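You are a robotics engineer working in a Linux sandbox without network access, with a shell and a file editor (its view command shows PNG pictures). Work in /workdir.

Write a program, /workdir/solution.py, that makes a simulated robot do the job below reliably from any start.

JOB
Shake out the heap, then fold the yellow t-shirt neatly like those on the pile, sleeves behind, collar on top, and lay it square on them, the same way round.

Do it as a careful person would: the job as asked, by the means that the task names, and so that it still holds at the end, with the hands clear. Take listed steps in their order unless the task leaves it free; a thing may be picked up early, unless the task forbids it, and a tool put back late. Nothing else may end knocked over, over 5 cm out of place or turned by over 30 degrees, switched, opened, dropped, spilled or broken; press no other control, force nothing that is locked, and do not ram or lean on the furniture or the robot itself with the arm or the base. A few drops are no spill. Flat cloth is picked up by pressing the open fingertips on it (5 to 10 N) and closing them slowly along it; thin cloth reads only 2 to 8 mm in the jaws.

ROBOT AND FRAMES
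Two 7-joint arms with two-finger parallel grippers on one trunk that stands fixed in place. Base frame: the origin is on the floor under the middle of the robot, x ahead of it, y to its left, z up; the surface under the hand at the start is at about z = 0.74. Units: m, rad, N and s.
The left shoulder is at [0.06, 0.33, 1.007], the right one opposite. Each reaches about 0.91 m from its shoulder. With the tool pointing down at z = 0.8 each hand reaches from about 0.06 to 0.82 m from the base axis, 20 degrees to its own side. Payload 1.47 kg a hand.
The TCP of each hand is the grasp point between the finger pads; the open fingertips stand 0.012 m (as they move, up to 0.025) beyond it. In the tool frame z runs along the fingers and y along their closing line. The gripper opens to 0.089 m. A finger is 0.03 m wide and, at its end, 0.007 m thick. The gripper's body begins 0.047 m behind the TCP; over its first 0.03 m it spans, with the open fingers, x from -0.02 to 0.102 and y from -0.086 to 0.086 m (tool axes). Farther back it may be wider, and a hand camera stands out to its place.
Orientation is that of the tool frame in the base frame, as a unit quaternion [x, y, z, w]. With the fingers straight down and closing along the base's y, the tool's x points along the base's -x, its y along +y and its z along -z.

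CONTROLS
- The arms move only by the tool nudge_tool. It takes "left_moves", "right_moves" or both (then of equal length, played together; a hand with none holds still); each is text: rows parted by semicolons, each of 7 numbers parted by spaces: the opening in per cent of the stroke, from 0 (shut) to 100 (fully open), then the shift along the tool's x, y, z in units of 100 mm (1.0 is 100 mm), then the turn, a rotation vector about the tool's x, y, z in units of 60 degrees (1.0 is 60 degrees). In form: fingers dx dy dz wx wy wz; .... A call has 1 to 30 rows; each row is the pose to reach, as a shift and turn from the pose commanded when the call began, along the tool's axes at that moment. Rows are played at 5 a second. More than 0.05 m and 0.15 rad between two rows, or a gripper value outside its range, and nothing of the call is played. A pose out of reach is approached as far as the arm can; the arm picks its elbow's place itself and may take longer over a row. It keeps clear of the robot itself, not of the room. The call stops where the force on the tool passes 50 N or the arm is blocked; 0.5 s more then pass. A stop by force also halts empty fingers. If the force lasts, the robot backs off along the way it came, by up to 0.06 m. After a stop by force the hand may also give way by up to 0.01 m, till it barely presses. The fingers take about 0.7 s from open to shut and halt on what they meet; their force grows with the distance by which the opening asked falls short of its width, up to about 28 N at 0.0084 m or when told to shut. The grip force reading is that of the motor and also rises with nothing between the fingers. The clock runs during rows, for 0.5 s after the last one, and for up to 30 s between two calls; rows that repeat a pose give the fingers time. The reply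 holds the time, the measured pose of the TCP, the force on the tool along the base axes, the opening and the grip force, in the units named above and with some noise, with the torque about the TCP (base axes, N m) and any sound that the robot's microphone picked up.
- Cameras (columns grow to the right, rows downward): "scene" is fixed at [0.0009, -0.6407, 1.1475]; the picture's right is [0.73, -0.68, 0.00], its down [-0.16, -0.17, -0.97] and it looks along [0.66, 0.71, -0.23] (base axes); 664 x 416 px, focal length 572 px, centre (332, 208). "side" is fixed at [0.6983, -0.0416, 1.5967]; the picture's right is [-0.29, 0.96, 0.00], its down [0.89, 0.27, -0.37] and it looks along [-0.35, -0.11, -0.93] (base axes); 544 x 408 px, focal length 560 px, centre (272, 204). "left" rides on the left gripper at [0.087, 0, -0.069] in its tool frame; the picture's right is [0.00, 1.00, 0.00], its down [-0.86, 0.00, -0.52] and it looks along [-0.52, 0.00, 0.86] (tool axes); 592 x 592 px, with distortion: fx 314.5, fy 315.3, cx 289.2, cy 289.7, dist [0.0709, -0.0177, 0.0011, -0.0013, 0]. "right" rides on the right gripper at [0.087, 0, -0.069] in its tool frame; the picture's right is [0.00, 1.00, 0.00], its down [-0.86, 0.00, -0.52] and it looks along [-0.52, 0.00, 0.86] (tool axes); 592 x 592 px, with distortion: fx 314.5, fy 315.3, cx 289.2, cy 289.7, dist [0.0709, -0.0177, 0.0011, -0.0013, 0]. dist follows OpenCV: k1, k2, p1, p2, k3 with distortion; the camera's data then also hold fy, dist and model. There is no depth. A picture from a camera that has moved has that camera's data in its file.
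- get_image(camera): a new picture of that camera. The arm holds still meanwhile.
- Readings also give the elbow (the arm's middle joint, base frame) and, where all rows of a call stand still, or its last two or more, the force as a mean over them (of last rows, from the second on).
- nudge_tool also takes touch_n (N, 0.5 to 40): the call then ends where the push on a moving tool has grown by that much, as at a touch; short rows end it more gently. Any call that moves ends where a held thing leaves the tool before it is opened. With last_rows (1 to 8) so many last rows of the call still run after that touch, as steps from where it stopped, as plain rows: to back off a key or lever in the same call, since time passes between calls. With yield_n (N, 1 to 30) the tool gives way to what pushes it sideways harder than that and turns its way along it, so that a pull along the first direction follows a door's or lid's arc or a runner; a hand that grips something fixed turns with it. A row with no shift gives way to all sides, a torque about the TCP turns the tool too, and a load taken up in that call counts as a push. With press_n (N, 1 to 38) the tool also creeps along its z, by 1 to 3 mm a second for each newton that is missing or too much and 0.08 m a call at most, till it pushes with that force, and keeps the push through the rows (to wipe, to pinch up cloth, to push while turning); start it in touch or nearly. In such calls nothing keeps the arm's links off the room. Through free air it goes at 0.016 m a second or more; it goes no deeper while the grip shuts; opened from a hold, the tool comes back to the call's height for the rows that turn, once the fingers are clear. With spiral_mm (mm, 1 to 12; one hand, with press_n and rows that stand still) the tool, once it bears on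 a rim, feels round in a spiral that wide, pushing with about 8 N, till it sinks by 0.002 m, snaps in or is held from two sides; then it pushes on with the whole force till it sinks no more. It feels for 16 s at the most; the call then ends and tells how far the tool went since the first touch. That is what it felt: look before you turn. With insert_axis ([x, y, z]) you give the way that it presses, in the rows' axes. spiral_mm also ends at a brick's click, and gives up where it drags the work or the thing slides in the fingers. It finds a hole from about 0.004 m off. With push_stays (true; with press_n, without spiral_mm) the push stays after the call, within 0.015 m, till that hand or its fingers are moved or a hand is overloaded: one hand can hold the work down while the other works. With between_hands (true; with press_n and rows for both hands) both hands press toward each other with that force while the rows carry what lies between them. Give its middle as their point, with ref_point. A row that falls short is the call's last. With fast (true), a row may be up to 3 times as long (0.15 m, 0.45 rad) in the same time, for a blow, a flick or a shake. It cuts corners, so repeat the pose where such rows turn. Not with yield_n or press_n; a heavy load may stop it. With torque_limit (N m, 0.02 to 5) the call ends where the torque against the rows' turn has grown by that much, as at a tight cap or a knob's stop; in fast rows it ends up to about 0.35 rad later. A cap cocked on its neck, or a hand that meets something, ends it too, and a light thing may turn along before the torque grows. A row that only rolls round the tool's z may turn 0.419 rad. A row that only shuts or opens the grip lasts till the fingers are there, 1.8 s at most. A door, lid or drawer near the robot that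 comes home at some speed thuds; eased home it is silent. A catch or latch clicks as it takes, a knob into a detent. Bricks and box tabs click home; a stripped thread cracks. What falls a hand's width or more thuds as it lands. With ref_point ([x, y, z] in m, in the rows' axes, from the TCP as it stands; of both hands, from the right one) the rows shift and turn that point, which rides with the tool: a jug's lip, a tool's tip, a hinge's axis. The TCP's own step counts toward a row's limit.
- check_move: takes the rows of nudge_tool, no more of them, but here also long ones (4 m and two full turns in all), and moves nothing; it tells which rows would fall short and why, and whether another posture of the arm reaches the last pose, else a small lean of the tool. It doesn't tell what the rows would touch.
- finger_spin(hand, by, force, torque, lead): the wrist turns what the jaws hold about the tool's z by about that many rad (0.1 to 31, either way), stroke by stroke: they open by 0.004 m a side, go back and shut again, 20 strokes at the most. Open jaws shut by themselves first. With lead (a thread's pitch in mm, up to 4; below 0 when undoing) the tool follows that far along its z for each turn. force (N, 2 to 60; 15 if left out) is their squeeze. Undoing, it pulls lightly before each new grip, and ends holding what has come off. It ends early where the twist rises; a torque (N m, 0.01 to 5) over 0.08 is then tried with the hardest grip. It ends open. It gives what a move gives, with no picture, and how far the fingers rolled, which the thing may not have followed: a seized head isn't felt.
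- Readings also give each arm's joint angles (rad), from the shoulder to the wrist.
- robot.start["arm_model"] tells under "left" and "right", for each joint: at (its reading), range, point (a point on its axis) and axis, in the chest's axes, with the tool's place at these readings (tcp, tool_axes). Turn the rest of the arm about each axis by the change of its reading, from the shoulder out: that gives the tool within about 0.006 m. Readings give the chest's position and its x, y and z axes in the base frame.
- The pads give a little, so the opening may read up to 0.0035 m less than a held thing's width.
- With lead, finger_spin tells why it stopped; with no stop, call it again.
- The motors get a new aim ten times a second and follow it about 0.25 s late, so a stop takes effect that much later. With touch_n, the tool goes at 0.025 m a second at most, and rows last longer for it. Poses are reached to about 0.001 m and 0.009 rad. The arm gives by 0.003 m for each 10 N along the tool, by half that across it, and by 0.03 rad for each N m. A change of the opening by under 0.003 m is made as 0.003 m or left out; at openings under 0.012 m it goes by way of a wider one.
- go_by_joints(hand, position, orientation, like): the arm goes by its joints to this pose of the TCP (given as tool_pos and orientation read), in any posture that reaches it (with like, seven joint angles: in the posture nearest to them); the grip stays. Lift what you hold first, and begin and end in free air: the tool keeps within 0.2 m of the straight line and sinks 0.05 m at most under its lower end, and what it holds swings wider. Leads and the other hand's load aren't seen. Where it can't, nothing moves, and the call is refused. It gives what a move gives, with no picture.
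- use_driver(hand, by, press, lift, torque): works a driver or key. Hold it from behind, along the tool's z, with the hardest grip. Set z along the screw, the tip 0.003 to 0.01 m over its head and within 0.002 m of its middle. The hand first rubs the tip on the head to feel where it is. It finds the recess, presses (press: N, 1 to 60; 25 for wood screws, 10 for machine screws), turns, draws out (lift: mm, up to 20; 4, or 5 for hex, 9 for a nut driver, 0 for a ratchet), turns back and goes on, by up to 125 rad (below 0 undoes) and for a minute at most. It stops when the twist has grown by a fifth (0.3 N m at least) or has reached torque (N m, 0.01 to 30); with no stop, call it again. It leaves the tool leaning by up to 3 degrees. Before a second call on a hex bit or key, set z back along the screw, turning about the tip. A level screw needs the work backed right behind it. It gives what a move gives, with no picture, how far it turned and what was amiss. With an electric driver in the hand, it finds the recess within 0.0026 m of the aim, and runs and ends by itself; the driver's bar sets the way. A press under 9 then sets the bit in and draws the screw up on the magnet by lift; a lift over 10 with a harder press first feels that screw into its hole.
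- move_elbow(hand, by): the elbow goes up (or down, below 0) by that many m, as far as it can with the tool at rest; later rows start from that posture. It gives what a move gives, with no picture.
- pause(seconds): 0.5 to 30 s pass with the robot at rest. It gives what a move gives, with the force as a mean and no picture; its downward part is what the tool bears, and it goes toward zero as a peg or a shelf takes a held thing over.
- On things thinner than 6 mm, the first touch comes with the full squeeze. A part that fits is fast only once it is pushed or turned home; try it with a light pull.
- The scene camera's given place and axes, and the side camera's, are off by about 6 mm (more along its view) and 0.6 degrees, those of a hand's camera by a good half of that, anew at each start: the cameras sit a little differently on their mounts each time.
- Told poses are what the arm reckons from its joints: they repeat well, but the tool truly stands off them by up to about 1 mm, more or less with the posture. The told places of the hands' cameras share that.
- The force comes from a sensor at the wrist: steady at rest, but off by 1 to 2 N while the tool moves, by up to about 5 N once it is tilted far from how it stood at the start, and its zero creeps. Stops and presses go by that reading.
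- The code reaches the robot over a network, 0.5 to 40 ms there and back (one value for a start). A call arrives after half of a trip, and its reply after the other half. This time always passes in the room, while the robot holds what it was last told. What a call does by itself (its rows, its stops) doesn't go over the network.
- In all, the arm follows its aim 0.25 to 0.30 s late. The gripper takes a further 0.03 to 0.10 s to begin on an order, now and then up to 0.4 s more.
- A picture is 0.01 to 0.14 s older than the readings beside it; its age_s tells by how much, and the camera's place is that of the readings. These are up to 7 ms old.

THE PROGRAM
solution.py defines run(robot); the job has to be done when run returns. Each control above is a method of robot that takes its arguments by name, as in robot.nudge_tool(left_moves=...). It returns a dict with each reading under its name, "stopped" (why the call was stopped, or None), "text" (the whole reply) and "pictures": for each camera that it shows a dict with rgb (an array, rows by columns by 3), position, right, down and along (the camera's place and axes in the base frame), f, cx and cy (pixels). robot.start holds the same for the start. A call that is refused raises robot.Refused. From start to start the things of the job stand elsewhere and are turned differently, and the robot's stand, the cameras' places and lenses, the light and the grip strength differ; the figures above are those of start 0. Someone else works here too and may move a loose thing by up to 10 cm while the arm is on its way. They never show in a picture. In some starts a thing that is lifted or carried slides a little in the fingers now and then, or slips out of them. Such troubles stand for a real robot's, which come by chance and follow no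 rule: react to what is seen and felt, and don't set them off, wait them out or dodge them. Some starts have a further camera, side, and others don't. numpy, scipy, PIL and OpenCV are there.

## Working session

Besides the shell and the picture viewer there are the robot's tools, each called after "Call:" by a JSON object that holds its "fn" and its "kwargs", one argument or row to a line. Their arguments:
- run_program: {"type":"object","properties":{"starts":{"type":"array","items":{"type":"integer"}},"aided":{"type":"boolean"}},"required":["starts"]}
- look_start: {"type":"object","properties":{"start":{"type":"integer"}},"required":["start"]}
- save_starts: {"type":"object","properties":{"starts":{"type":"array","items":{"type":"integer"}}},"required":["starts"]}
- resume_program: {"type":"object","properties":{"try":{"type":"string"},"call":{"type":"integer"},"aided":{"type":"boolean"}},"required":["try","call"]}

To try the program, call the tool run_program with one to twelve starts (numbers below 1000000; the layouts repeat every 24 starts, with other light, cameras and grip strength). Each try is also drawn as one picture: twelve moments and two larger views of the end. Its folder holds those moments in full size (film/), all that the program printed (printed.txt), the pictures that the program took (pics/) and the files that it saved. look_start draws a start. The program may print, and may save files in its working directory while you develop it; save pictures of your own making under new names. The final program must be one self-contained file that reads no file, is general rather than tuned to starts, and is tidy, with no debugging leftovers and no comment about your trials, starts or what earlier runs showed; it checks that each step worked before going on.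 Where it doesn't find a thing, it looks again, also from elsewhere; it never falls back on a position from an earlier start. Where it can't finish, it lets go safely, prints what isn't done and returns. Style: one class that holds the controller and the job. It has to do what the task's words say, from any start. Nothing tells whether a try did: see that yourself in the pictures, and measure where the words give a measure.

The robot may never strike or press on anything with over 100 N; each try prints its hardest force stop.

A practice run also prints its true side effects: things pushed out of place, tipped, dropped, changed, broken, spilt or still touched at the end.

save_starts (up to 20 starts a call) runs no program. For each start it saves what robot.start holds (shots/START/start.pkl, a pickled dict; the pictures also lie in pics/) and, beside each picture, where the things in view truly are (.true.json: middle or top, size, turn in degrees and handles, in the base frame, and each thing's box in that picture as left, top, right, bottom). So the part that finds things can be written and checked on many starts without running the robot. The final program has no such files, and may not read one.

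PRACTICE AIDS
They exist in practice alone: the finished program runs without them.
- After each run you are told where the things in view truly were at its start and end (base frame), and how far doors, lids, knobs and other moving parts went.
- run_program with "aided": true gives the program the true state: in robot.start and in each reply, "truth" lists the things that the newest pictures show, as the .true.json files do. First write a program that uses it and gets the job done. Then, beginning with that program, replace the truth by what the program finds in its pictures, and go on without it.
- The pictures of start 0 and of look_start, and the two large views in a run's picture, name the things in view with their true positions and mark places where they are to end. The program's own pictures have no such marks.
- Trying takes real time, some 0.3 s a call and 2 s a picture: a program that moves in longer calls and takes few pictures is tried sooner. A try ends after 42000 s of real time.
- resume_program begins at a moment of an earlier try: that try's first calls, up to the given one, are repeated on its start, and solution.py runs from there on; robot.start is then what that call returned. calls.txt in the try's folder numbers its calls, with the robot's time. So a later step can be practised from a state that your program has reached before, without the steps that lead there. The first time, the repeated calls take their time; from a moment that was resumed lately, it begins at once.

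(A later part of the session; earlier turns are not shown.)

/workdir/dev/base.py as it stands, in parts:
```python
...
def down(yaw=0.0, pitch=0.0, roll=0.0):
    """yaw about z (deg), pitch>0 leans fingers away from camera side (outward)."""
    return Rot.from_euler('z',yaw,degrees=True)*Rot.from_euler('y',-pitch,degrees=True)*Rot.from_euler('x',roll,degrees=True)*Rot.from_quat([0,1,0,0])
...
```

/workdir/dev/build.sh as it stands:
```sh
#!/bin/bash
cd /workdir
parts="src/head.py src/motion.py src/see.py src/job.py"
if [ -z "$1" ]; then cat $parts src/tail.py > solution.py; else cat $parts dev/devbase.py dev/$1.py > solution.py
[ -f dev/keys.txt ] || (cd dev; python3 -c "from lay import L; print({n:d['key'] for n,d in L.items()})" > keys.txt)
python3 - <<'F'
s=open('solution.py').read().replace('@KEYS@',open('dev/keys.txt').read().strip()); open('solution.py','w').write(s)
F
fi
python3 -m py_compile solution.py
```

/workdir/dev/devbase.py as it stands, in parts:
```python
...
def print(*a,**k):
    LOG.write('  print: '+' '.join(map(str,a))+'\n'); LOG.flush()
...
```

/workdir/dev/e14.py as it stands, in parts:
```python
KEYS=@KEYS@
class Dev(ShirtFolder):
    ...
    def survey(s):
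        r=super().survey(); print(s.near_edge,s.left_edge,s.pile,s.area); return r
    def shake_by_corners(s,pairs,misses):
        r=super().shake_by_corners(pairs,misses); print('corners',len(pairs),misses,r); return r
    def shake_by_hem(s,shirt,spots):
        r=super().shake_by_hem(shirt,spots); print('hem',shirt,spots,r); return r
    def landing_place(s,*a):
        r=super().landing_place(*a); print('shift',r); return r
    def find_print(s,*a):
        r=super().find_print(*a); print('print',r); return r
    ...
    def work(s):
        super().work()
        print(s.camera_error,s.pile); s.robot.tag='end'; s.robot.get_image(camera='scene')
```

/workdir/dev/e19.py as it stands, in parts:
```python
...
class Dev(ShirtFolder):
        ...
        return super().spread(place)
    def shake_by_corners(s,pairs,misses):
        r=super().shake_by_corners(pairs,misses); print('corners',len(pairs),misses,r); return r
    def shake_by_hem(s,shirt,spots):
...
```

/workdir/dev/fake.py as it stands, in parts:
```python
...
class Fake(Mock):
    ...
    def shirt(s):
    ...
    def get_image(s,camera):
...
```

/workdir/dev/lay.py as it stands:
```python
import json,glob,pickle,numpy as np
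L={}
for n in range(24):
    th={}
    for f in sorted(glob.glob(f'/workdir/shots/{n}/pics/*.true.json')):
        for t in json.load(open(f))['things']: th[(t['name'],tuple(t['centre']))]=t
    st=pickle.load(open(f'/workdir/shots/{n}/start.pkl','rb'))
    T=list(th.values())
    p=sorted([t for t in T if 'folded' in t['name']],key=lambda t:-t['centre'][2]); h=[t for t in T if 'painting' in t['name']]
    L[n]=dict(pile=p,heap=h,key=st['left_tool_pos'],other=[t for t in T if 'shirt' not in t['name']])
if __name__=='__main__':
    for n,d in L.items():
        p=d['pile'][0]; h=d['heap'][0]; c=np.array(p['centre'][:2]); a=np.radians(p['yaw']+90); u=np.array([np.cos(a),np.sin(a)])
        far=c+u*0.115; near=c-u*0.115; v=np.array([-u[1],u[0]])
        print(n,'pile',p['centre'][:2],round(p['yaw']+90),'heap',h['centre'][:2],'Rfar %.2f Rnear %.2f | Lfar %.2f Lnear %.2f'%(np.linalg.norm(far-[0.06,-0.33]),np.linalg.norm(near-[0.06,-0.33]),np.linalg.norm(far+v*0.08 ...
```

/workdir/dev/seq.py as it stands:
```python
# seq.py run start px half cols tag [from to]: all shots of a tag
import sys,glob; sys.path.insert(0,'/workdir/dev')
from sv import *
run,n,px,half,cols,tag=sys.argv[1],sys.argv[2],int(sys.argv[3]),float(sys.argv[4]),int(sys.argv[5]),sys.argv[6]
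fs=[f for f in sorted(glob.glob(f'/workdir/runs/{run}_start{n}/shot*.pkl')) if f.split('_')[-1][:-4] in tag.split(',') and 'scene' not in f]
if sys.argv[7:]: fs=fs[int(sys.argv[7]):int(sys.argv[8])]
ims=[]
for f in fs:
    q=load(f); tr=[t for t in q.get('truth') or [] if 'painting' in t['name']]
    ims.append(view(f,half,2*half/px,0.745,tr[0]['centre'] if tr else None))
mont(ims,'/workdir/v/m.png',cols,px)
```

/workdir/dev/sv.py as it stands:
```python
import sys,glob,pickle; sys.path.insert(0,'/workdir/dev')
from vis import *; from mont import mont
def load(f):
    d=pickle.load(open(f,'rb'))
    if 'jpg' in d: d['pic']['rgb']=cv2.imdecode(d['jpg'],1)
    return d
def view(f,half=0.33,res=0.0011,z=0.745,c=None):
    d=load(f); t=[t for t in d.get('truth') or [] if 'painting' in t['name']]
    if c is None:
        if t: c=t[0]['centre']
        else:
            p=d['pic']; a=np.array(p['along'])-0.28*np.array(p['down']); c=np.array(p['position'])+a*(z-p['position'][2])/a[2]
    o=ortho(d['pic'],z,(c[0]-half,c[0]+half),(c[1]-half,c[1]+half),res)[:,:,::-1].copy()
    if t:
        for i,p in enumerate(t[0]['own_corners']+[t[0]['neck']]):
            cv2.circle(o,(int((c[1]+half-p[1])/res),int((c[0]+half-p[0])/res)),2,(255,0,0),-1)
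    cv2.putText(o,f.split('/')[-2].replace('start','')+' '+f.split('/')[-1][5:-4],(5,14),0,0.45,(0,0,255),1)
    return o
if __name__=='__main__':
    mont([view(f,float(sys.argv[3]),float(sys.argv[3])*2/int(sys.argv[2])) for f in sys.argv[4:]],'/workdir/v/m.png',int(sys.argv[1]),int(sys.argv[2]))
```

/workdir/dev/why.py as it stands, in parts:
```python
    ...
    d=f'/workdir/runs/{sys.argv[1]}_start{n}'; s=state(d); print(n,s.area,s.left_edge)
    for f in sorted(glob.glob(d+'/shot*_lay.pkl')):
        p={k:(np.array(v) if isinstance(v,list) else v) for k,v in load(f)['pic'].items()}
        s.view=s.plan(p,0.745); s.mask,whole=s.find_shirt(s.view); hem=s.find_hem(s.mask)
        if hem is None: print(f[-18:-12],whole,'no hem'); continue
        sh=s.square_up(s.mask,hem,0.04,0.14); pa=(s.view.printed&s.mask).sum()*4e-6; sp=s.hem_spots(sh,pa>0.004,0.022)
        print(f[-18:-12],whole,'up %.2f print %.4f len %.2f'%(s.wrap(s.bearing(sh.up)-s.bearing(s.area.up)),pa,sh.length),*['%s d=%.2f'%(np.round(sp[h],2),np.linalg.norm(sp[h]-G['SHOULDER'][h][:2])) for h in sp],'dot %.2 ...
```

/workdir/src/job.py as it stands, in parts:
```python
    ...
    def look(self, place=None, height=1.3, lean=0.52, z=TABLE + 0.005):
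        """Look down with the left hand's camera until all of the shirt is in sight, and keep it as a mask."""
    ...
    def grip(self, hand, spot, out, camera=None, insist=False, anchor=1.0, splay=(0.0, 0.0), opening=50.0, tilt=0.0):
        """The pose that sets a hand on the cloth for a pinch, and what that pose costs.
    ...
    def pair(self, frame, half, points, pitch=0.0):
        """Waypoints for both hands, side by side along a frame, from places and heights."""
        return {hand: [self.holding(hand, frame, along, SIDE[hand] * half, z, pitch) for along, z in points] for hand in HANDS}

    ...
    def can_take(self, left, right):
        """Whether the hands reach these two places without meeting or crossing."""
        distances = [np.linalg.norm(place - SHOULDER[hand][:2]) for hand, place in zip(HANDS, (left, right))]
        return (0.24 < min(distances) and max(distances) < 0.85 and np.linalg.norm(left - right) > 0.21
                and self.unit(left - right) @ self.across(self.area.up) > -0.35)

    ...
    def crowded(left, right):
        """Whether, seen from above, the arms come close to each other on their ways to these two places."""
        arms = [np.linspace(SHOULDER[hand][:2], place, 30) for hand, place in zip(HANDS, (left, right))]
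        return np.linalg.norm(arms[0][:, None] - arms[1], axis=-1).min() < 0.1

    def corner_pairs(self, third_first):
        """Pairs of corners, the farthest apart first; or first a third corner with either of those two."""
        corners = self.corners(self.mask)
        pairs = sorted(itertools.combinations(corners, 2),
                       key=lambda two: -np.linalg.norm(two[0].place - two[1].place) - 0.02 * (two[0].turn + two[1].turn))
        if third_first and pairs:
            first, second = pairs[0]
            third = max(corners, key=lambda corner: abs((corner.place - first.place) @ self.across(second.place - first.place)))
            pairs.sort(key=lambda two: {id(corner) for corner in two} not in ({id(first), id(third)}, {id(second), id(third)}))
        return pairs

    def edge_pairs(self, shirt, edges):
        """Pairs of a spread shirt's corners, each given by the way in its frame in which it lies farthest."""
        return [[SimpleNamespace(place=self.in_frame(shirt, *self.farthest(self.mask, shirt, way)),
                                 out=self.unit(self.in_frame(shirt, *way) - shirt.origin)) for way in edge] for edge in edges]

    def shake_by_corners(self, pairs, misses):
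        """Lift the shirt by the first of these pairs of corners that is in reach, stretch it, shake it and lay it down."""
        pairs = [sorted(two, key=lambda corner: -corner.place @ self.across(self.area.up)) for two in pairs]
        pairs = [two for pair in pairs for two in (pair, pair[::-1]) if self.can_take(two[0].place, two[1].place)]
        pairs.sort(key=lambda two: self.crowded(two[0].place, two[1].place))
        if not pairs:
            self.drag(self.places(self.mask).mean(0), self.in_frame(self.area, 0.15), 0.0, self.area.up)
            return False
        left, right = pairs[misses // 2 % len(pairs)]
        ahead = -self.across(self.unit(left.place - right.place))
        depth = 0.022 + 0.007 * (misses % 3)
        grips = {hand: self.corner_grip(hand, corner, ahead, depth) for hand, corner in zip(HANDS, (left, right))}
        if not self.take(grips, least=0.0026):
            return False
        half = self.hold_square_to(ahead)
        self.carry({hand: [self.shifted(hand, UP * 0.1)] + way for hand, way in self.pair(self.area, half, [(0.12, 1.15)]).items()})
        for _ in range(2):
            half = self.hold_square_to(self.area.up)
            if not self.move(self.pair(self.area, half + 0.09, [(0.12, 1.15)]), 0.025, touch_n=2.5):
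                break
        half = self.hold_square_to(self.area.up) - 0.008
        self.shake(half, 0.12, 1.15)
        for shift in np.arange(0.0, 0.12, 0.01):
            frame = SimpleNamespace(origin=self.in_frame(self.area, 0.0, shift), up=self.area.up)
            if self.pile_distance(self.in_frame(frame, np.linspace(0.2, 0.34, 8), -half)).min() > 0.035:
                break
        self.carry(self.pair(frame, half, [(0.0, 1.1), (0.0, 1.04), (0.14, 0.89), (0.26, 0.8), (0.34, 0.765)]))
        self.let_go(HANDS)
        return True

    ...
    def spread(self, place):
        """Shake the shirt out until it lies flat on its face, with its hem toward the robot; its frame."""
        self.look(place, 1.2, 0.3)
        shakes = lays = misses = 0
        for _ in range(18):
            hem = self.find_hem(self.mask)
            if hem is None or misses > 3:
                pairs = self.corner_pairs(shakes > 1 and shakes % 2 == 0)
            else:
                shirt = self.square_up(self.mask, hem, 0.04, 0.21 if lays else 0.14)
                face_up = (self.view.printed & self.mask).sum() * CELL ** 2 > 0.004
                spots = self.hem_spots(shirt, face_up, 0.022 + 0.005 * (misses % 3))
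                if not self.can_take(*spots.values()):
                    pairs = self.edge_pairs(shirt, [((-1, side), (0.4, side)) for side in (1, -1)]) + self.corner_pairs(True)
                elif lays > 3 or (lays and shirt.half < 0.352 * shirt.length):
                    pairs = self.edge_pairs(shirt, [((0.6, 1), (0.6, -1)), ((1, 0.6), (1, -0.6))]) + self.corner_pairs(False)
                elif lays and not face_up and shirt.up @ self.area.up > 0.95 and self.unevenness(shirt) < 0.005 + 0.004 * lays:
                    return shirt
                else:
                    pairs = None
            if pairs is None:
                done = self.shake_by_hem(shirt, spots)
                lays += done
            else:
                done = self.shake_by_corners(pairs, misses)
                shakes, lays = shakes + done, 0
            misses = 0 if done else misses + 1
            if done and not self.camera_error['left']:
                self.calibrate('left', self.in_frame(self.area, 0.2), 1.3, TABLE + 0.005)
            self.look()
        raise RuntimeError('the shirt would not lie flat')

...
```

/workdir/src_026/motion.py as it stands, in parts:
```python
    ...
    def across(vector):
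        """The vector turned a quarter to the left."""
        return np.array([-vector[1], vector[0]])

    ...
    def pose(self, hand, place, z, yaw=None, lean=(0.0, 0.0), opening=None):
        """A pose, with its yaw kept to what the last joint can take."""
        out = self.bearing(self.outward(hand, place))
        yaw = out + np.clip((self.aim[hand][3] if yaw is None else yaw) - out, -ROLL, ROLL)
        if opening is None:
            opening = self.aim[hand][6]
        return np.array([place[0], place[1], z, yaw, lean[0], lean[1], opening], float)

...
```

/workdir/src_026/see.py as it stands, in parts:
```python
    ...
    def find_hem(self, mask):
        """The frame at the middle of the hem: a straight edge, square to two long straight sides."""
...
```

View /workdir/v/s2.png

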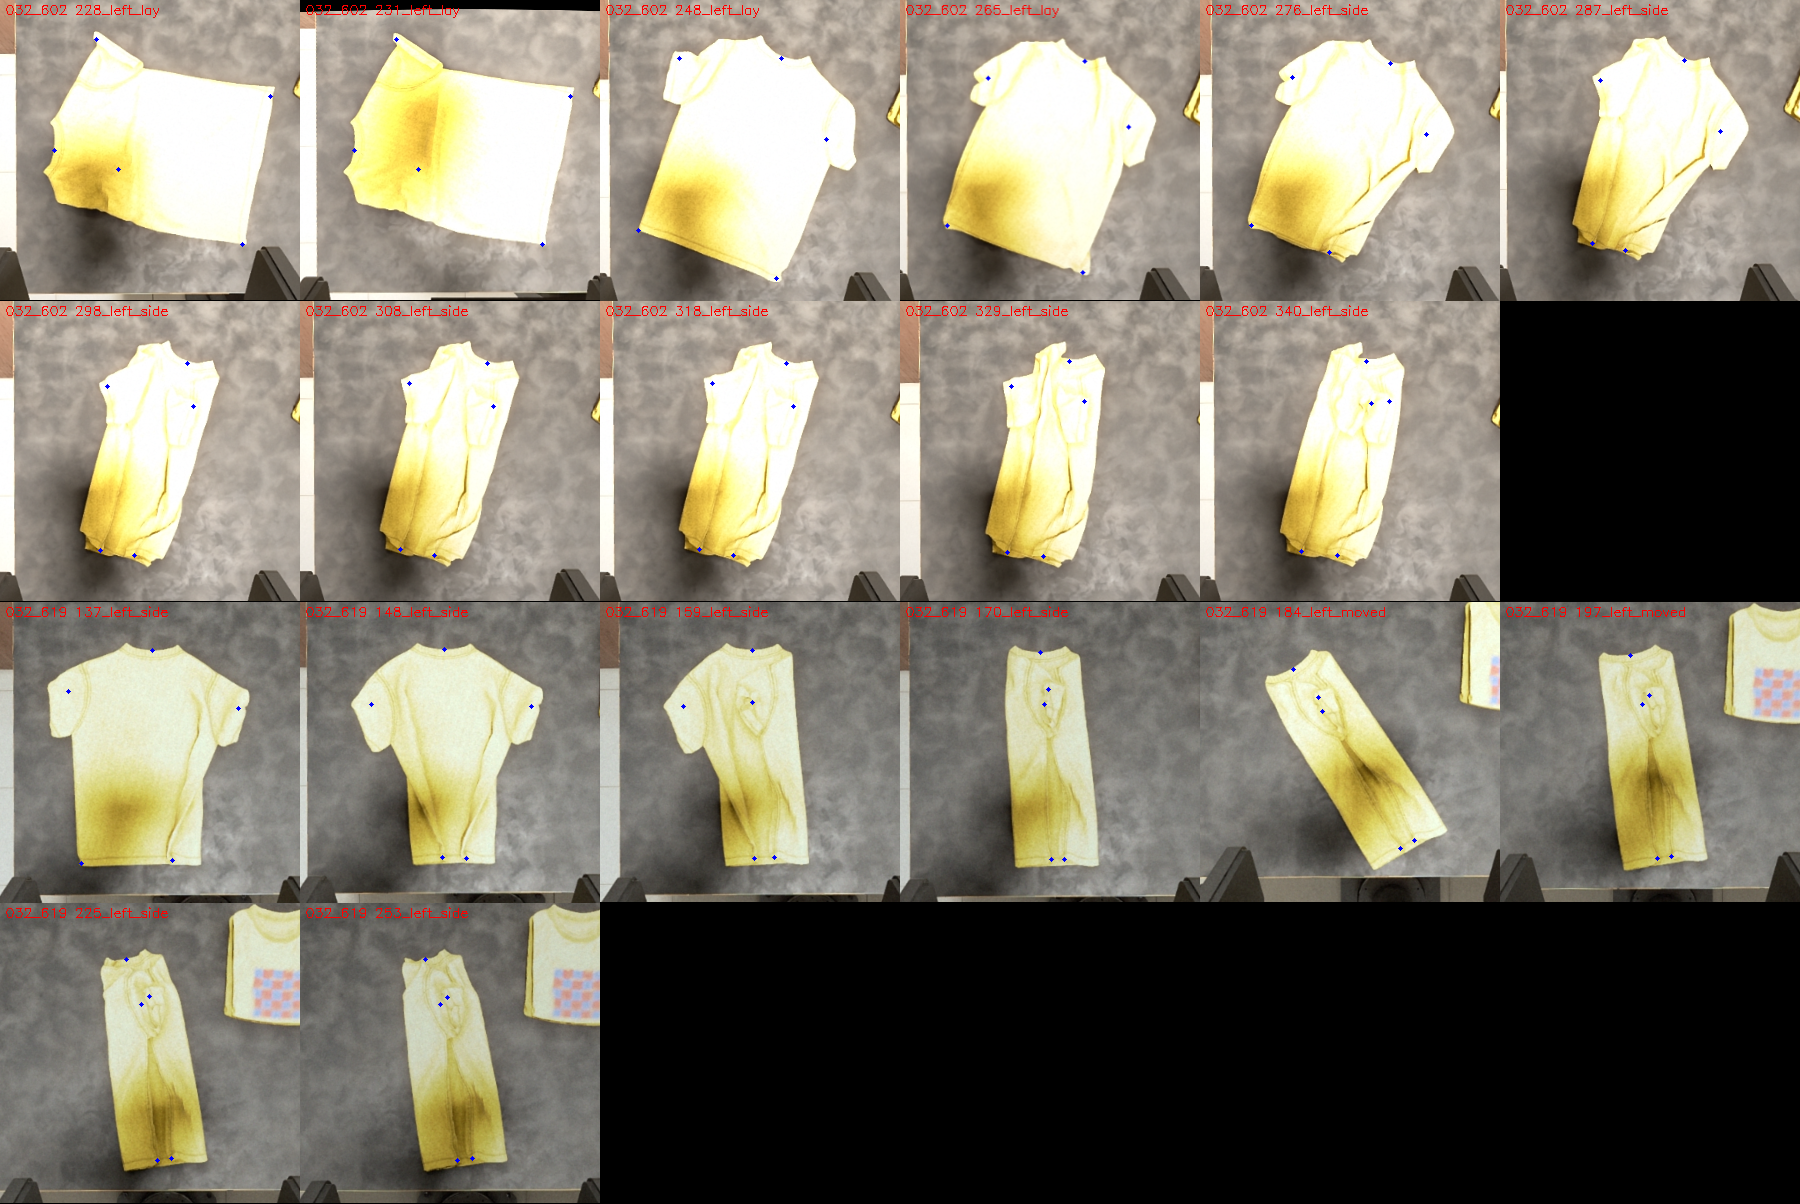

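```bash
cd /workdir && python3 - <<'F'
s=open('src/job.py').read()
def rep(a,b):
    global s
    assert s.count(a)==1,a
    s=s.replace(a,b)
rep("max(distances) < 0.85 and","max(distances) < 0.865 and")
rep('''    def corner_pairs(self, third_first):
''','''    def either_way(self, pairs):
        """Each pair of corners for the left and the right hand, first as they lie and then the other way round."""
        pairs = [sorted(two, key=lambda corner: -corner.place @ self.across(self.area.up)) for two in pairs]
        return [two for pair in pairs for two in (pair, pair[::-1])]

    def corner_pairs(self, third_first):
''')
rep('''{id(second), id(third)}))
        return pairs
''','''{id(second), id(third)}))
        return self.either_way(pairs)
''')
rep('''    def shake_by_corners(self, pairs, misses):
        """Lift the shirt by the first of these pairs of corners that is in reach, stretch it, shake it and lay it down."""
        pairs = [sorted(two, key=lambda corner: -corner.place @ self.across(self.area.up)) for two in pairs]
        pairs = [two for pair in pairs for two in (pair, pair[::-1]) if self.can_take(two[0].place, two[1].place)]
''','''    def shake_by_corners(self, pairs, misses, repeats):
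        """Lift the shirt by one of these pairs of corners, stretch it, shake it and lay it down.

        The first pair in reach is taken; a later one after missed pinches, or after shakes that changed nothing.
        """
        pairs = [two for two in pairs if self.can_take(two[0].place, two[1].place)]
''')
rep("pairs[misses // 2 % len(pairs)]","pairs[(misses // 2 + repeats) % len(pairs)]")
rep("        shakes = lays = misses = 0\n","        shakes = lays = misses = repeats = 0\n")
rep('''                if not self.can_take(*spots.values()):
                    pairs = self.edge_pairs(shirt, [((-1, side), (0.4, side)) for side in (1, -1)]) + self.corner_pairs(True)
                elif lays > 3 or (lays and shirt.half < 0.352 * shirt.length):
                    pairs = self.edge_pairs(shirt, [((0.6, 1), (0.6, -1)), ((1, 0.6), (1, -0.6))]) + self.corner_pairs(False)
''','''                if not self.can_take(*spots.values()):
                    sides = self.edge_pairs(shirt, [((-1, side), (0.4, side)) for side in (1, -1)])
                    shoulders = self.shoulder_pairs(shirt, face_up) if shirt.up @ self.area.up < 0.7 else []
                    pairs = shoulders + self.either_way(sides) + self.corner_pairs(True)
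                elif lays > 3 or (lays and shirt.half < 0.352 * shirt.length):
                    pairs = self.either_way(self.shoulder_pairs(shirt, face_up)) + self.corner_pairs(False)
''')
rep('''    def shake_by_corners(''','''    def shoulder_pairs(self, shirt, face_up):
        """The shoulders, farther out and farther in, for the left and the right hand such that the shirt is then laid on its face."""
        side = -1 if face_up else 1
        return self.edge_pairs(shirt, [((along, side * out), (along, -side * out)) for along, out in ((0.6, 1), (1, 0.6))])

    def shake_by_corners(''')
rep("done = self.shake_by_corners(pairs, misses)","done = self.shake_by_corners(pairs, misses, repeats)")
rep('''            self.look()
        raise RuntimeError('the shirt would not lie flat')''','''            before = self.mask
            self.look()
            if done:
                unchanged = (before & self.mask).sum() > 0.85 * (before | self.mask).sum()
                repeats = repeats + 1 if pairs and unchanged else 0
        raise RuntimeError('the shirt would not lie flat')''')
open('src/job.py','w').write(s)
for f in('e14','e19'):
    e=open(f'dev/{f}.py').read().replace("def shake_by_corners(s,pairs,misses):\n        r=super().shake_by_corners(pairs,misses); print('corners',len(pairs),misses,r)","def shake_by_corners(s,pairs,misses,rep):\n        r=super().shake_by_corners(pairs,misses,rep); print('corners',len(pairs),misses,rep,r)")
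    open(f'dev/{f}.py','w').write(e)
w=open('dev/why.py').read()
w=w.replace("    for f in sorted(glob.glob(d+'/shot*_lay.pkl')):\n","    prev=None\n    for f in sorted(glob.glob(d+'/shot*_lay.pkl')):\n")
w=w.replace("; hem=s.find_hem(s.mask)\n","""; hem=s.find_hem(s.mask)
        if not whole: continue
        whole='iou %.2f'%((prev&s.mask).sum()/(prev|s.mask).sum()) if prev is not None else ''; prev=s.mask
""")
w+='''        s.aim={h:np.zeros(7) for h in G['HANDS']}
        if s.can_take(*sp.values()):
            aside=s.across(sh.up)*np.sign(s.across(sh.up)@(sp['left']-sp['right']))
            gs=[s.grip(h,sp[h],-sh.up,G['SIDE'][h]*aside) for h in sp]; print('      hem grips',['%.2f lean %.2f'%(g.cost,np.linalg.norm(g.pose[4:6])) for g in gs])
        else:
            for l,r in s.shoulder_pairs(sh,pa>0.004): print('      shoulders',np.round(l.place,2),np.round(r.place,2),s.can_take(l.place,r.place),s.crowded(l.place,r.place))
'''
open('dev/why.py','w').write(w)
F
python3 dev/why.py 032 608 602 617 | cut -c1-150; python3 dev/why.py 024 200 | cut -c1-150
```

```text
608 namespace(origin=array([0.364, 0.55 ]), up=array([ 0.92106099, -0.38941834])) 0.73
t_019_  no hem
t_044_ iou 0.20 up -0.08 print 0.0001 len 0.32 [0.55 0.7 ] d=0.61 [0.42 0.44] d=0.85 dot 1.00 True
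      hem grips ['0.00 lean 0.00', '1.38 lean 0.69']
t_064_ iou 0.69 up -1.66 print 0.0075 len 0.42 [0.5  0.69] d=0.57 [0.76 0.56] d=1.13 dot 0.06 False
      shoulders [0.36 0.37] [0.64 0.25] True False
      shoulders [0.39 0.31] [0.64 0.25] True False
t_084_ iou 0.91 up -1.69 print 0.0084 len 0.43 [0.51 0.69] d=0.58 [0.76 0.56] d=1.13 dot 0.08 False
      shoulders [0.33 0.38] [0.63 0.24] True False
      shoulders [0.33 0.37] [0.6  0.24] True False
t_104_ iou 0.92 up -1.66 print 0.0085 len 0.43 [0.51 0.68] d=0.57 [0.76 0.55] d=1.13 dot 0.07 False
      shoulders [0.32 0.38] [0.62 0.22] True False
      shoulders [0.33 0.36] [0.62 0.22] True False
t_124_ iou 0.92 up -1.58 print 0.0085 len 0.44 [0.49 0.68] d=0.56 [0.75 0.57] d=1.14 dot -0.02 False
      shoulders [0.32 0.37] [0.63 0.22] True False
      shoulders [0.33 0.35] [0.62 0.22] True False
t_144_ iou 0.93 up -1.54 print 0.0086 len 0.44 [0.5  0.67] d=0.55 [0.77 0.58] d=1.15 dot -0.06 False
      shoulders [0.34 0.35] [0.65 0.23] True False
      shoulders [0.34 0.34] [0.62 0.22] True False
t_164_ iou 0.91 up -1.62 print 0.0084 len 0.44 [0.5  0.67] d=0.56 [0.76 0.56] d=1.13 dot -0.01 False
      shoulders [0.31 0.39] [0.64 0.21] True False
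      shoulders [0.33 0.35] [0.62 0.21] True False
t_184_ iou 0.98 up -1.63 print 0.0085 len 0.44 [0.51 0.67] d=0.56 [0.77 0.55] d=1.13 dot 0.01 False
      shoulders [0.31 0.39] [0.63 0.21] True False
      shoulders [0.32 0.37] [0.61 0.21] True False
t_204_ iou 0.96 up -1.60 print 0.0084 len 0.44 [0.51 0.67] d=0.56 [0.76 0.56] d=1.14 dot 0.01 False
      shoulders [0.31 0.4 ] [0.64 0.22] True False
      shoulders [0.32 0.37] [0.62 0.21] True False
t_224_ iou 0.95 up -1.61 print 0.0086 len 0.44 [0.5  0.67] d=0.56 [0.76 0.57] d=1.14 dot -0.03 False
      shoulders [0.31 0.4 ] [0.63 0.22] True False
      shoulders [0.33 0.35] [0.63 0.22] True False
t_244_ iou 0.97 up -1.61 print 0.0086 len 0.44 [0.51 0.67] d=0.56 [0.75 0.57] d=1.14 dot -0.02 False
      shoulders [0.31 0.4 ] [0.63 0.21] True False
      shoulders [0.34 0.35] [0.63 0.21] True False
t_264_ iou 0.93 up -1.62 print 0.0086 len 0.44 [0.52 0.68] d=0.58 [0.76 0.58] d=1.15 dot -0.01 False
      shoulders [0.32 0.42] [0.63 0.21] True False
      shoulders [0.34 0.37] [0.63 0.21] True False
t_281_ iou 0.31 no hem
t_301_ iou 0.34 up 1.25 print 0.0084 len 0.44 [0.63 0.24] d=0.57 [0.38 0.38] d=0.78 dot -0.12 True
      hem grips ['0.00 lean 0.00', '1.32 lean 0.36']
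t_319_ iou 0.60 up 3.14 print 0.0000 len 0.41 [0.66 0.3 ] d=0.61 [0.8  0.55] d=1.15 dot -1.00 False
      shoulders [0.34 0.37] [0.5 0.7] False True
      shoulders [0.34 0.37] [0.44 0.68] False True
t_336_ iou 0.74 up 0.13 print 0.0064 len 0.37 [0.37 0.4 ] d=0.32 [0.47 0.67] d=1.08 dot -1.00 False
      shoulders [0.63 0.23] [0.74 0.67] False True
      shoulders [0.63 0.23] [0.79 0.61] False True
t_356_ iou 0.74 no hem
t_373_ iou 0.58 no hem
602 namespace(origin=array([0.32 , 0.476]), up=array([ 0.93937271, -0.34289781])) 0.6859999999999999
t_019_  no hem
t_043_ iou 0.27 up -0.00 print 0.0000 len 0.29 [0.47 0.57] d=0.48 [0.38 0.31] d=0.71 dot 1.00 True
      hem grips ['0.00 lean 0.00', '0.06 lean 0.03']
t_060_ iou 0.65 up 0.03 print 0.0000 len 0.44 [0.4 0.6] d=0.43 [0.3  0.33] d=0.71 dot 1.00 True
      hem grips ['0.00 lean 0.00', '0.06 lean 0.03']
t_160_ iou 0.17 no hem
t_177_ iou 0.02 no hem
t_194_ iou 0.50 up -1.49 print 0.0000 len 0.39 [0.76 0.49] d=0.71 [0.49 0.51] d=0.95 dot 0.26 False
      shoulders [0.62 0.16] [0.5  0.21] False True
      shoulders [0.61 0.16] [0.5  0.21] False True
t_211_ iou 0.70 up -1.13 print 0.0000 len 0.40 [0.72 0.54] d=0.70 [0.45 0.52] d=0.93 dot 0.42 False
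      shoulders [0.62 0.17] [0.45 0.19] False True
      shoulders [0.61 0.17] [0.46 0.18] False True
t_231_ iou 0.57 up 1.79 print 0.0000 len 0.42 [0.33 0.25] d=0.28 [0.61 0.19] d=0.76 dot -0.15 True
      hem grips ['0.00 lean 0.00', '0.66 lean 0.33']
t_248_ iou 0.65 up -0.01 print 0.0000 len 0.45 [0.4 0.6] d=0.44 [0.31 0.35] d=0.73 dot 1.00 True
      hem grips ['0.00 lean 0.00', '0.18 lean 0.09']
t_265_ iou 0.91 up 0.02 print 0.0000 len 0.43 [0.4  0.59] d=0.42 [0.32 0.33] d=0.71 dot 1.00 True
      hem grips ['0.00 lean 0.00', '0.06 lean 0.03']
617 namespace(origin=array([0.328, 0.094]), up=array([ 1.00000000e+00, -1.11022302e-16])) 0.384
t_019_  no hem
t_042_ iou 0.28 up -0.03 print 0.0014 len 0.30 [0.44 0.22] d=0.40 [ 0.44 -0.06] d=0.46 dot 1.00 True
      hem grips ['0.00 lean 0.00', '0.00 lean 0.00']
t_059_ iou 0.63 up 0.01 print 0.0000 len 0.44 [0.34 0.23] d=0.30 [ 0.36 -0.05] d=0.41 dot 1.00 True
      hem grips ['0.00 lean 0.00', '0.00 lean 0.00']
t_186_ iou 0.22 no hem
t_203_ iou 0.11 no hem
t_219_ iou 0.79 no hem
t_235_ iou 0.61 up -3.12 print 0.0000 len 0.29 [ 0.7  -0.02] d=0.73 [0.66 0.25] d=0.84 dot -0.99 False
      shoulders [ 0.59 -0.05] [0.42 0.18] False True
      shoulders [0.43 0.14] [0.42 0.18] False True
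t_252_ iou 0.74 up 0.41 print 0.0000 len 0.24 [0.43 0.21] d=0.39 [ 0.6  -0.05] d=0.60 dot 0.85 True
      hem grips ['0.00 lean 0.00', '0.00 lean 0.00']
t_270_ iou 0.23 up -1.62 print 0.0010 len 0.32 [0.61 0.15] d=0.58 [0.35 0.26] d=0.66 dot -0.39 False
      shoulders [0.6  0.11] [ 0.33 -0.07] True False
      shoulders [ 0.43 -0.08] [ 0.34 -0.08] False True
t_287_ iou 0.17 up -1.36 print 0.0030 len 0.42 [0.69 0.33] d=0.63 [0.47 0.14] d=0.63 dot 0.64 True
      hem grips ['0.00 lean 0.00', '0.00 lean 0.00']
t_304_ iou 0.42 up -0.11 print 0.0080 len 0.43 [ 0.36 -0.04] d=0.48 [0.36 0.24] d=0.64 dot -1.00 False
      shoulders [ 0.67 -0.14] [0.7  0.26] False True
      shoulders [ 0.73 -0.07] [0.73 0.22] False True
t_320_ iou 0.62 up -1.75 print 0.0000 len 0.43 [0.67 0.27] d=0.61 [0.42 0.33] d=0.76 dot -0.26 True
      hem grips ['0.00 lean 0.00', '1.23 lean 0.39']
t_337_ iou 0.65 up 0.09 print 0.0000 len 0.44 [0.35 0.23] d=0.30 [ 0.37 -0.03] d=0.43 dot 1.00 True
      hem grips ['0.00 lean 0.00', '0.00 lean 0.00']
200 namespace(origin=array([0.342, 0.546]), up=array([ 0.93937271, -0.34289781])) 0.736
t_019_  no hem
t_034_ iou 0.90 no hem
t_057_ iou 0.29 up -2.93 print 0.0083 len 0.33 [0.71 0.55] d=0.69 [0.63 0.31] d=0.86 dot 1.00 True
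      hem grips ['0.00 lean 0.00', '2.04 lean 0.72']
t_074_ iou 0.62 up -0.00 print 0.0057 len 0.34 [0.35 0.43] d=0.31 [0.5  0.68] d=1.10 dot -0.98 False
      shoulders [0.65 0.31] [0.73 0.54] False True
      shoulders [0.65 0.31] [0.74 0.52] False True
t_094_ iou 0.63 up 3.05 print 0.0058 len 0.33 [0.73 0.58] d=0.71 [0.62 0.27] d=0.82 dot 1.00 True
      hem grips ['0.24 lean 0.12', '1.08 lean 0.54']
t_114_ iou 0.73 up 1.37 print 0.0000 len 0.44 [0.32 0.39] d=0.26 [0.55 0.23] d=0.74 dot 0.24 True
      hem grips ['0.00 lean 0.00', '0.99 lean 0.27']
t_209_ iou 0.27 no hem
t_225_ iou 0.26 no hem
t_242_ iou 0.86 up -1.15 print 0.0000 len 0.40 [0.74 0.64] d=0.75 [0.49 0.53] d=0.96 dot 0.69 False
      shoulders [0.63 0.23] [0.48 0.35] False True
      shoulders [0.63 0.23] [0.58 0.22] False True
t_259_ iou 0.54 no hem
t_276_ iou 0.61 no hem
t_293_ iou 0.66 up -0.02 print 0.0000 len 0.33 [0.46 0.68] d=0.53 [0.38 0.42] d=0.81 dot 1.00 True
      hem grips ['0.00 lean 0.00', '0.90 lean 0.45']
t_310_ iou 0.68 up -0.03 print 0.0000 len 0.43 [0.42 0.66] d=0.49 [0.32 0.41] d=0.78 dot 1.00 True
      hem grips ['0.00 lean 0.00', '0.60 lean 0.30']
```

```bash
cd /workdir && python3 - <<'F'
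e=open('dev/e14.py').read()
e=e.replace("r=super().survey(); print(s.near_edge,s.left_edge,s.pile,s.area); return r","""r=super().survey(); print(s.near_edge,s.left_edge,s.pile,s.area)
        n=min(KEYS,key=lambda n:np.linalg.norm(np.array(KEYS[n])-s.pile.centre))
        s.force=n!=8 or int(s.robot.start['pictures']['scene']['rgb'].astype(int).sum())%2; print('layout',n,s.force)
        return r
    def can_take(s,*a):
        if s.force and sys._getframe(1).f_code.co_name=='spread': s.force=False; print('FORCED'); return False
        return super().can_take(*a)
    def fold_sides(s,shirt): raise LookupError('dev stop')""")
e=e.replace("; s.robot.tag='end'; s.robot.get_image(camera='scene')","")
open('dev/e20.py','w').write(e)
F
bash dev/build.sh e14; cd dev; OMP_NUM_THREADS=1 timeout 500 python3 fake.py 8 12 2>&1 | grep -v print: | tail; cd ..; bash dev/build.sh e20
```

```text
8 t=275 calls=150 clear=0.000 [117, 141, 142, 143, 144, 145] area (array([0.35, 0.54]), -20)
12 t=258 calls=136 clear=0.002 [125, 126, 127] area (array([ 0.33, -0.05]), 0)
```

Call:
{"fn": "run_program", "kwargs": {
  "starts": [632,656,680,704,728,752,626,650,634,625,636,643],
  "aided": true
}}

```text
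start 632: the program ran to its end; ended at 537 s after 238 calls; force stops 0; side effects: none; picture: runs/033_start632/film.png
truly, at the start (base frame, m): yellow painting t-shirt middle [0.565, 0.36, 0.772], its own corners (two of the hem, then the upper outer ends) [[0.643, 0.376, 0.741], [0.572, 0.357, 0.741], [0.502, 0.45, 0.741], [0.631, 0.291, 0.741]], the middle of its top edge [0.479, 0.37, 0.745], 20% lying open; folded yellow t-shirt middle [0.538, 0.064, 0.771], turned -69.0 degrees; folded yellow t-shirt middle [0.546, 0.073, 0.75], turned -72.0 degrees; white wavy ring middle [0.59, -0.167, 0.745], turned -38.0 degrees
truly, at the end (base frame, m): yellow painting t-shirt middle [0.572, 0.482, 0.744], its own corners (two of the hem, then the upper outer ends) [[0.309, 0.406, 0.751], [0.412, 0.695, 0.752], [0.727, 0.601, 0.741], [0.602, 0.283, 0.755]], the middle of its top edge [0.758, 0.417, 0.742], 94% lying open; orange wavy ring middle [0.59, -0.292, 0.745], turned -97.0 degrees

start 656: the program ran to its end; ended at 132 s after 63 calls; force stops 0; side effects: none; picture: runs/033_start656/film.png
truly, at the start (base frame, m): yellow painting t-shirt middle [0.565, 0.359, 0.772], its own corners (two of the hem, then the upper outer ends) [[0.643, 0.375, 0.741], [0.573, 0.357, 0.741], [0.502, 0.45, 0.741], [0.631, 0.291, 0.741]], the middle of its top edge [0.479, 0.369, 0.745], 20% lying open; folded yellow t-shirt middle [0.538, 0.064, 0.771], turned -69.0 degrees; folded yellow t-shirt middle [0.546, 0.072, 0.75], turned -72.0 degrees; white wavy ring middle [0.59, -0.168, 0.745], turned -38.0 degrees; white wavy ring middle [0.71, -0.167, 0.745], turned -83.0 degrees; orange wavy ring middle [0.59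, -0.293, 0.745], turned -97.0 degrees
truly, at the end (base frame, m): yellow painting t-shirt middle [0.57, 0.476, 0.744], its own corners (two of the hem, then the upper outer ends) [[0.306, 0.401, 0.742], [0.412, 0.689, 0.747], [0.709, 0.59, 0.747], [0.611, 0.303, 0.743]], the middle of its top edge [0.757, 0.408, 0.742], 94% lying open; orange wavy ring middle [0.59, -0.293, 0.745], turned -97.0 degrees

start 680: the program ran to its end; ended at 414 s after 187 calls; force stops 0; side effects: none; picture: runs/033_start680/film.png
truly, at the start (base frame, m): yellow painting t-shirt middle [0.565, 0.36, 0.772], its own corners (two of the hem, then the upper outer ends) [[0.643, 0.376, 0.741], [0.572, 0.357, 0.741], [0.502, 0.45, 0.741], [0.631, 0.291, 0.741]], the middle of its top edge [0.479, 0.37, 0.745], 20% lying open; folded yellow t-shirt middle [0.538, 0.064, 0.771], turned -69.0 degrees; folded yellow t-shirt middle [0.546, 0.073, 0.75], turned -72.0 degrees; white wavy ring middle [0.59, -0.167, 0.745], turned -38.0 degrees; white wavy ring middle [0.71, -0.167, 0.745], turned -83.0 degrees
truly, at the end (base frame, m): yellow painting t-shirt middle [0.548, 0.482, 0.745], its own corners (two of the hem, then the upper outer ends) [[0.311, 0.386, 0.742], [0.403, 0.668, 0.742], [0.691, 0.566, 0.751], [0.604, 0.294, 0.741]], the middle of its top edge [0.741, 0.444, 0.742], 87% lying open; orange wavy ring middle [0.59, -0.292, 0.745], turned -97.0 degrees

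start 704: the program ran to its end; ended at 535 s after 236 calls; force stops 0; side effects: none; picture: runs/033_start704/film.png
truly, at the start (base frame, m): yellow painting t-shirt middle [0.565, 0.36, 0.772], its own corners (two of the hem, then the upper outer ends) [[0.643, 0.376, 0.741], [0.572, 0.357, 0.741], [0.502, 0.45, 0.741], [0.631, 0.291, 0.741]], the middle of its top edge [0.479, 0.37, 0.745], 20% lying open; folded yellow t-shirt middle [0.538, 0.064, 0.771], turned -69.0 degrees; folded yellow t-shirt middle [0.546, 0.073, 0.75], turned -72.0 degrees; white wavy ring middle [0.59, -0.167, 0.745], turned -38.0 degrees; white wavy ring middle [0.71, -0.167, 0.745], turned -83.0 degrees; orange wavy ring middle [0.59, -0.292, 0.745], turned -97.0 degrees
truly, at the end (base frame, m): yellow painting t-shirt middle [0.574, 0.484, 0.745], its own corners (two of the hem, then the upper outer ends) [[0.313, 0.412, 0.742], [0.419, 0.699, 0.753], [0.72, 0.621, 0.748], [0.624, 0.297, 0.741]], the middle of its top edge [0.757, 0.414, 0.742], 94% lying open; orange wavy ring middle [0.59, -0.292, 0.745], turned -97.0 degrees

start 728: the program ran to its end; ended at 230 s after 100 calls; force stops 0; side effects: none; picture: runs/033_start728/film.png
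truly, at the start (base frame, m): yellow painting t-shirt middle [0.565, 0.36, 0.772], its own corners (two of the hem, then the upper outer ends) [[0.643, 0.376, 0.741], [0.572, 0.357, 0.741], [0.502, 0.45, 0.741], [0.631, 0.291, 0.741]], the middle of its top edge [0.479, 0.37, 0.745], 20% lying open; folded yellow t-shirt middle [0.538, 0.064, 0.771], turned -69.0 degrees; folded yellow t-shirt middle [0.546, 0.073, 0.75], turned -72.0 degrees; white wavy ring middle [0.59, -0.167, 0.745], turned -38.0 degrees
truly, at the end (base frame, m): yellow painting t-shirt middle [0.579, 0.488, 0.745], its own corners (two of the hem, then the upper outer ends) [[0.327, 0.412, 0.742], [0.431, 0.696, 0.743], [0.761, 0.632, 0.753], [0.605, 0.294, 0.741]], the middle of its top edge [0.762, 0.429, 0.742], 90% lying open; orange wavy ring middle [0.59, -0.292, 0.745], turned -97.0 degrees

start 752: the program ran to its end; ended at 224 s after 96 calls; force stops 0; side effects: none; picture: runs/033_start752/film.png
truly, at the start (base frame, m): yellow painting t-shirt middle [0.565, 0.36, 0.772], its own corners (two of the hem, then the upper outer ends) [[0.643, 0.376, 0.741], [0.572, 0.357, 0.741], [0.502, 0.45, 0.741], [0.631, 0.291, 0.741]], the middle of its top edge [0.479, 0.37, 0.745], 20% lying open; folded yellow t-shirt middle [0.538, 0.064, 0.771], turned -69.0 degrees; folded yellow t-shirt middle [0.546, 0.073, 0.75], turned -72.0 degrees; white wavy ring middle [0.59, -0.167, 0.745], turned -38.0 degrees; white wavy ring middle [0.71, -0.167, 0.745], turned -83.0 degrees; orange wavy ring middle [0.59, -0.292, 0.745], turned -97.0 degrees
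truly, at the end (base frame, m): yellow painting t-shirt middle [0.566, 0.488, 0.746], its own corners (two of the hem, then the upper outer ends) [[0.315, 0.396, 0.742], [0.407, 0.681, 0.741], [0.733, 0.629, 0.753], [0.618, 0.297, 0.741]], the middle of its top edge [0.757, 0.439, 0.742], 89% lying open; orange wavy ring middle [0.59, -0.292, 0.745], turned -97.0 degrees

start 626: the program ran to its end; ended at 1271 s after 523 calls; force stops 0; side effects: none; picture: runs/033_start626/film.png
truly, at the start (base frame, m): yellow painting t-shirt middle [0.519, 0.293, 0.772], its own corners (two of the hem, then the upper outer ends) [[0.594, 0.268, 0.741], [0.524, 0.287, 0.741], [0.508, 0.403, 0.741], [0.542, 0.201, 0.741]], the middle of its top edge [0.449, 0.344, 0.745], 21% lying open; folded yellow t-shirt middle [0.654, 0.011, 0.771], turned -114.0 degrees; folded yellow t-shirt middle [0.664, 0.016, 0.75], turned -116.0 degrees
truly, at the end (base frame, m): yellow painting t-shirt middle [0.531, 0.386, 0.745], its own corners (two of the hem, then the upper outer ends) [[0.274, 0.328, 0.749], [0.382, 0.613, 0.751], [0.668, 0.511, 0.742], [0.57, 0.2, 0.745]], the middle of its top edge [0.712, 0.307, 0.742], 91% lying open; orange wavy ring middle [0.54, -0.342, 0.745], turned -97.0 degrees; white wavy ring middle [0.54, -0.217, 0.745], turned -38.0 degrees

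start 650: the program ran to its end; ended at 252 s after 116 calls; force stops 0; side effects: none; picture: runs/033_start650/film.png
truly, at the start (base frame, m): yellow painting t-shirt middle [0.519, 0.292, 0.772], its own corners (two of the hem, then the upper outer ends) [[0.594, 0.268, 0.741], [0.524, 0.287, 0.741], [0.508, 0.403, 0.741], [0.542, 0.201, 0.741]], the middle of its top edge [0.449, 0.343, 0.745], 21% lying open; folded yellow t-shirt middle [0.654, 0.011, 0.771], turned -114.0 degrees; folded yellow t-shirt middle [0.664, 0.016, 0.75], turned -116.0 degrees; white wavy ring middle [0.54, -0.218, 0.745], turned -38.0 degrees; white wavy ring middle [0.66, -0.217, 0.745], turned -83.0 degrees
truly, at the end (base frame, m): yellow painting t-shirt middle [0.529, 0.398, 0.747], its own corners (two of the hem, then the upper outer ends) [[0.279, 0.31, 0.742], [0.365, 0.6, 0.754], [0.672, 0.541, 0.746], [0.574, 0.236, 0.748]], the middle of its top edge [0.697, 0.335, 0.742], 86% lying open; orange wavy ring middle [0.54, -0.343, 0.745], turned -97.0 degrees; white wavy ring middle [0.54, -0.218, 0.745], turned -38.0 degrees

start 634: the program ran to its end; ended at 329 s after 149 calls; force stops 0; side effects: none; picture: runs/033_start634/film.png
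truly, at the start (base frame, m): yellow painting t-shirt middle [0.463, 0.297, 0.772], its own corners (two of the hem, then the upper outer ends) [[0.54, 0.278, 0.741], [0.469, 0.292, 0.741], [0.446, 0.406, 0.741], [0.493, 0.207, 0.741]], the middle of its top edge [0.39, 0.344, 0.745], 20% lying open; folded yellow t-shirt middle [0.602, 0.001, 0.771], turned -100.0 degrees; folded yellow t-shirt middle [0.612, -0.002, 0.75], turned -102.0 degrees; white wavy ring middle [0.54, -0.218, 0.745], turned -38.0 degrees; white wavy ring middle [0.66, -0.217, 0.745], turned -83.0 degrees
truly, at the end (base frame, m): yellow painting t-shirt middle [0.543, 0.404, 0.745], its own corners (two of the hem, then the upper outer ends) [[0.302, 0.289, 0.742], [0.357, 0.598, 0.748], [0.671, 0.554, 0.748], [0.614, 0.226, 0.748]], the middle of its top edge [0.736, 0.365, 0.742], 91% lying open; orange wavy ring middle [0.54, -0.343, 0.745], turned -97.0 degrees; white wavy ring middle [0.54, -0.218, 0.745], turned -38.0 degrees; basket floor middle [0.605, -0.483, 0.76], turned -90.0 degrees

start 625: the program ran to its end; ended at 202 s after 96 calls; force stops 0; side effects: none; picture: runs/033_start625/film.png
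truly, at the start (base frame, m): yellow painting t-shirt middle [0.463, 0.067, 0.772], its own corners (two of the hem, then the upper outer ends) [[0.542, 0.062, 0.741], [0.469, 0.063, 0.741], [0.426, 0.171, 0.741], [0.508, -0.016, 0.741]], the middle of its top edge [0.383, 0.1, 0.745], 21% lying open; folded yellow t-shirt middle [0.613, -0.133, 0.771], turned -107.0 degrees; folded yellow t-shirt middle [0.623, -0.132, 0.75], turned -109.0 degrees; white wavy ring middle [0.54, -0.368, 0.745], turned -38.0 degrees; white wavy ring middle [0.66, -0.367, 0.745], turned -83.0 degrees
truly, at the end (base frame, m): yellow painting t-shirt middle [0.54, 0.246, 0.745], its own corners (two of the hem, then the upper outer ends) [[0.321, 0.083, 0.749], [0.319, 0.393, 0.742], [0.627, 0.408, 0.748], [0.624, 0.102, 0.746]], the middle of its top edge [0.735, 0.246, 0.742], 89% lying open; white wavy ring middle [0.54, -0.368, 0.745], turned -38.0 degrees; orange wavy ring middle [0.54, -0.493, 0.745], turned -97.0 degrees

start 636: the program ran to its end; ended at 254 s after 113 calls; force stops 0; side effects: none; picture: runs/033_start636/film.png
truly, at the start (base frame, m): yellow painting t-shirt middle [0.63, -0.202, 0.772], its own corners (two of the hem, then the upper outer ends) [[0.706, -0.224, 0.741], [0.635, -0.207, 0.741], [0.617, -0.092, 0.741], [0.656, -0.293, 0.741]], the middle of its top edge [0.559, -0.152, 0.745], 20% lying open; folded yellow t-shirt middle [0.642, -0.446, 0.771], turned -73.0 degrees; folded yellow t-shirt middle [0.651, -0.435, 0.75], turned -76.0 degrees
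truly, at the end (base frame, m): yellow painting t-shirt middle [0.561, -0.049, 0.744], its own corners (two of the hem, then the upper outer ends) [[0.336, -0.201, 0.751], [0.339, 0.107, 0.75], [0.678, 0.102, 0.741], [0.673, -0.217, 0.746]], the middle of its top edge [0.761, -0.047, 0.742], 94% lying open

start 643: the program ran to its end; ended at 243 s after 110 calls; force stops 0; side effects: none; picture: runs/033_start643/film.png
truly, at the start (base frame, m): yellow painting t-shirt middle [0.544, 0.034, 0.772], its own corners (two of the hem, then the upper outer ends) [[0.621, 0.015, 0.741], [0.55, 0.029, 0.741], [0.526, 0.143, 0.741], [0.574, -0.055, 0.741]], the middle of its top edge [0.471, 0.08, 0.745], 21% lying open; folded yellow t-shirt middle [0.742, -0.193, 0.771], turned -94.0 degrees; white wavy ring middle [0.64, -0.417, 0.745], turned -38.0 degrees; folded yellow t-shirt middle [0.752, -0.193, 0.75], turned -96.0 degrees
truly, at the end (base frame, m): yellow painting t-shirt middle [0.586, 0.204, 0.745], its own corners (two of the hem, then the upper outer ends) [[0.368, 0.042, 0.745], [0.365, 0.356, 0.746], [0.713, 0.425, 0.749], [0.672, 0.034, 0.749]], the middle of its top edge [0.783, 0.203, 0.742], 94% lying open
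```

```bash
cd /workdir; for d in runs/033_*; do echo $d $(grep -o 'layout.*' $d/log.txt) $(grep -E 'failed|Not done' $d/log.txt | cut -c9-90 | tr '\n' '|') $(grep -E 'print: (corners|hem)' $d/log.txt | awk '{printf "%s%s%s ", substr($2,1,1), ($2=="corners"?$5:""), ($NF=="True"?"":"x")}') $(grep '>>' $d/log.txt | grep -v 'as much as was asked' | cut -c1-110| tr '\n' '|') $(tail -1 $d/log.txt); done; python3 dev/seq.py 033 626 225 0.36 8 lay && cp v/m.png v/s626.png
```

```text
runs/033_start625 layout 1 True Not done: dev stop.| c0 c0 c0 h [96 201.5|3037] end
runs/033_start626 layout 2 True This round failed: the shirt would not lie flat.| Not done: dev stop.| c0 c0 c0x c0 h c0 c0 c1 c0 c0 c1 c0 c1 c0 c1 c0 c1 c0 c0 c0 h c0 c0 c0 c0 c0 h [523 1271.1|12092] end
runs/033_start632 layout 8 1 Not done: dev stop.| c0 c0 c0 h c0 c0 h h h h c0 h [238 537.3|5745] end
runs/033_start634 layout 10 True Not done: dev stop.| c0 c0 c0 c0 c0 h h [149 329.0|4001] end
runs/033_start636 layout 12 True Not done: dev stop.| c0 c0 h c0 h [113 254.5|3583] end
runs/033_start643 layout 19 True Not done: dev stop.| c0 c0 c0x c0 h [110 243.3|3496] end
runs/033_start650 layout 2 True Not done: dev stop.| c0 c0 c0 h h [116 251.9|3503] end
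runs/033_start656 layout 8 0 Not done: dev stop.| c0 h [63 132.5|1578] end
runs/033_start680 layout 8 1 Not done: dev stop.| c0 c0 hx h c0 c0 h h h [187 414.2|4411] end
runs/033_start704 layout 8 1 Not done: dev stop.| c0 c0 c0 h h h h c0 c0 c1 h h [236 534.9|5472] end
runs/033_start728 layout 8 1 Not done: dev stop.| c0 c0 c0 h [100 230.3|2783] end
runs/033_start752 layout 8 1 Not done: dev stop.| c0 c0 c0 h [96 224.3|2979] end
```

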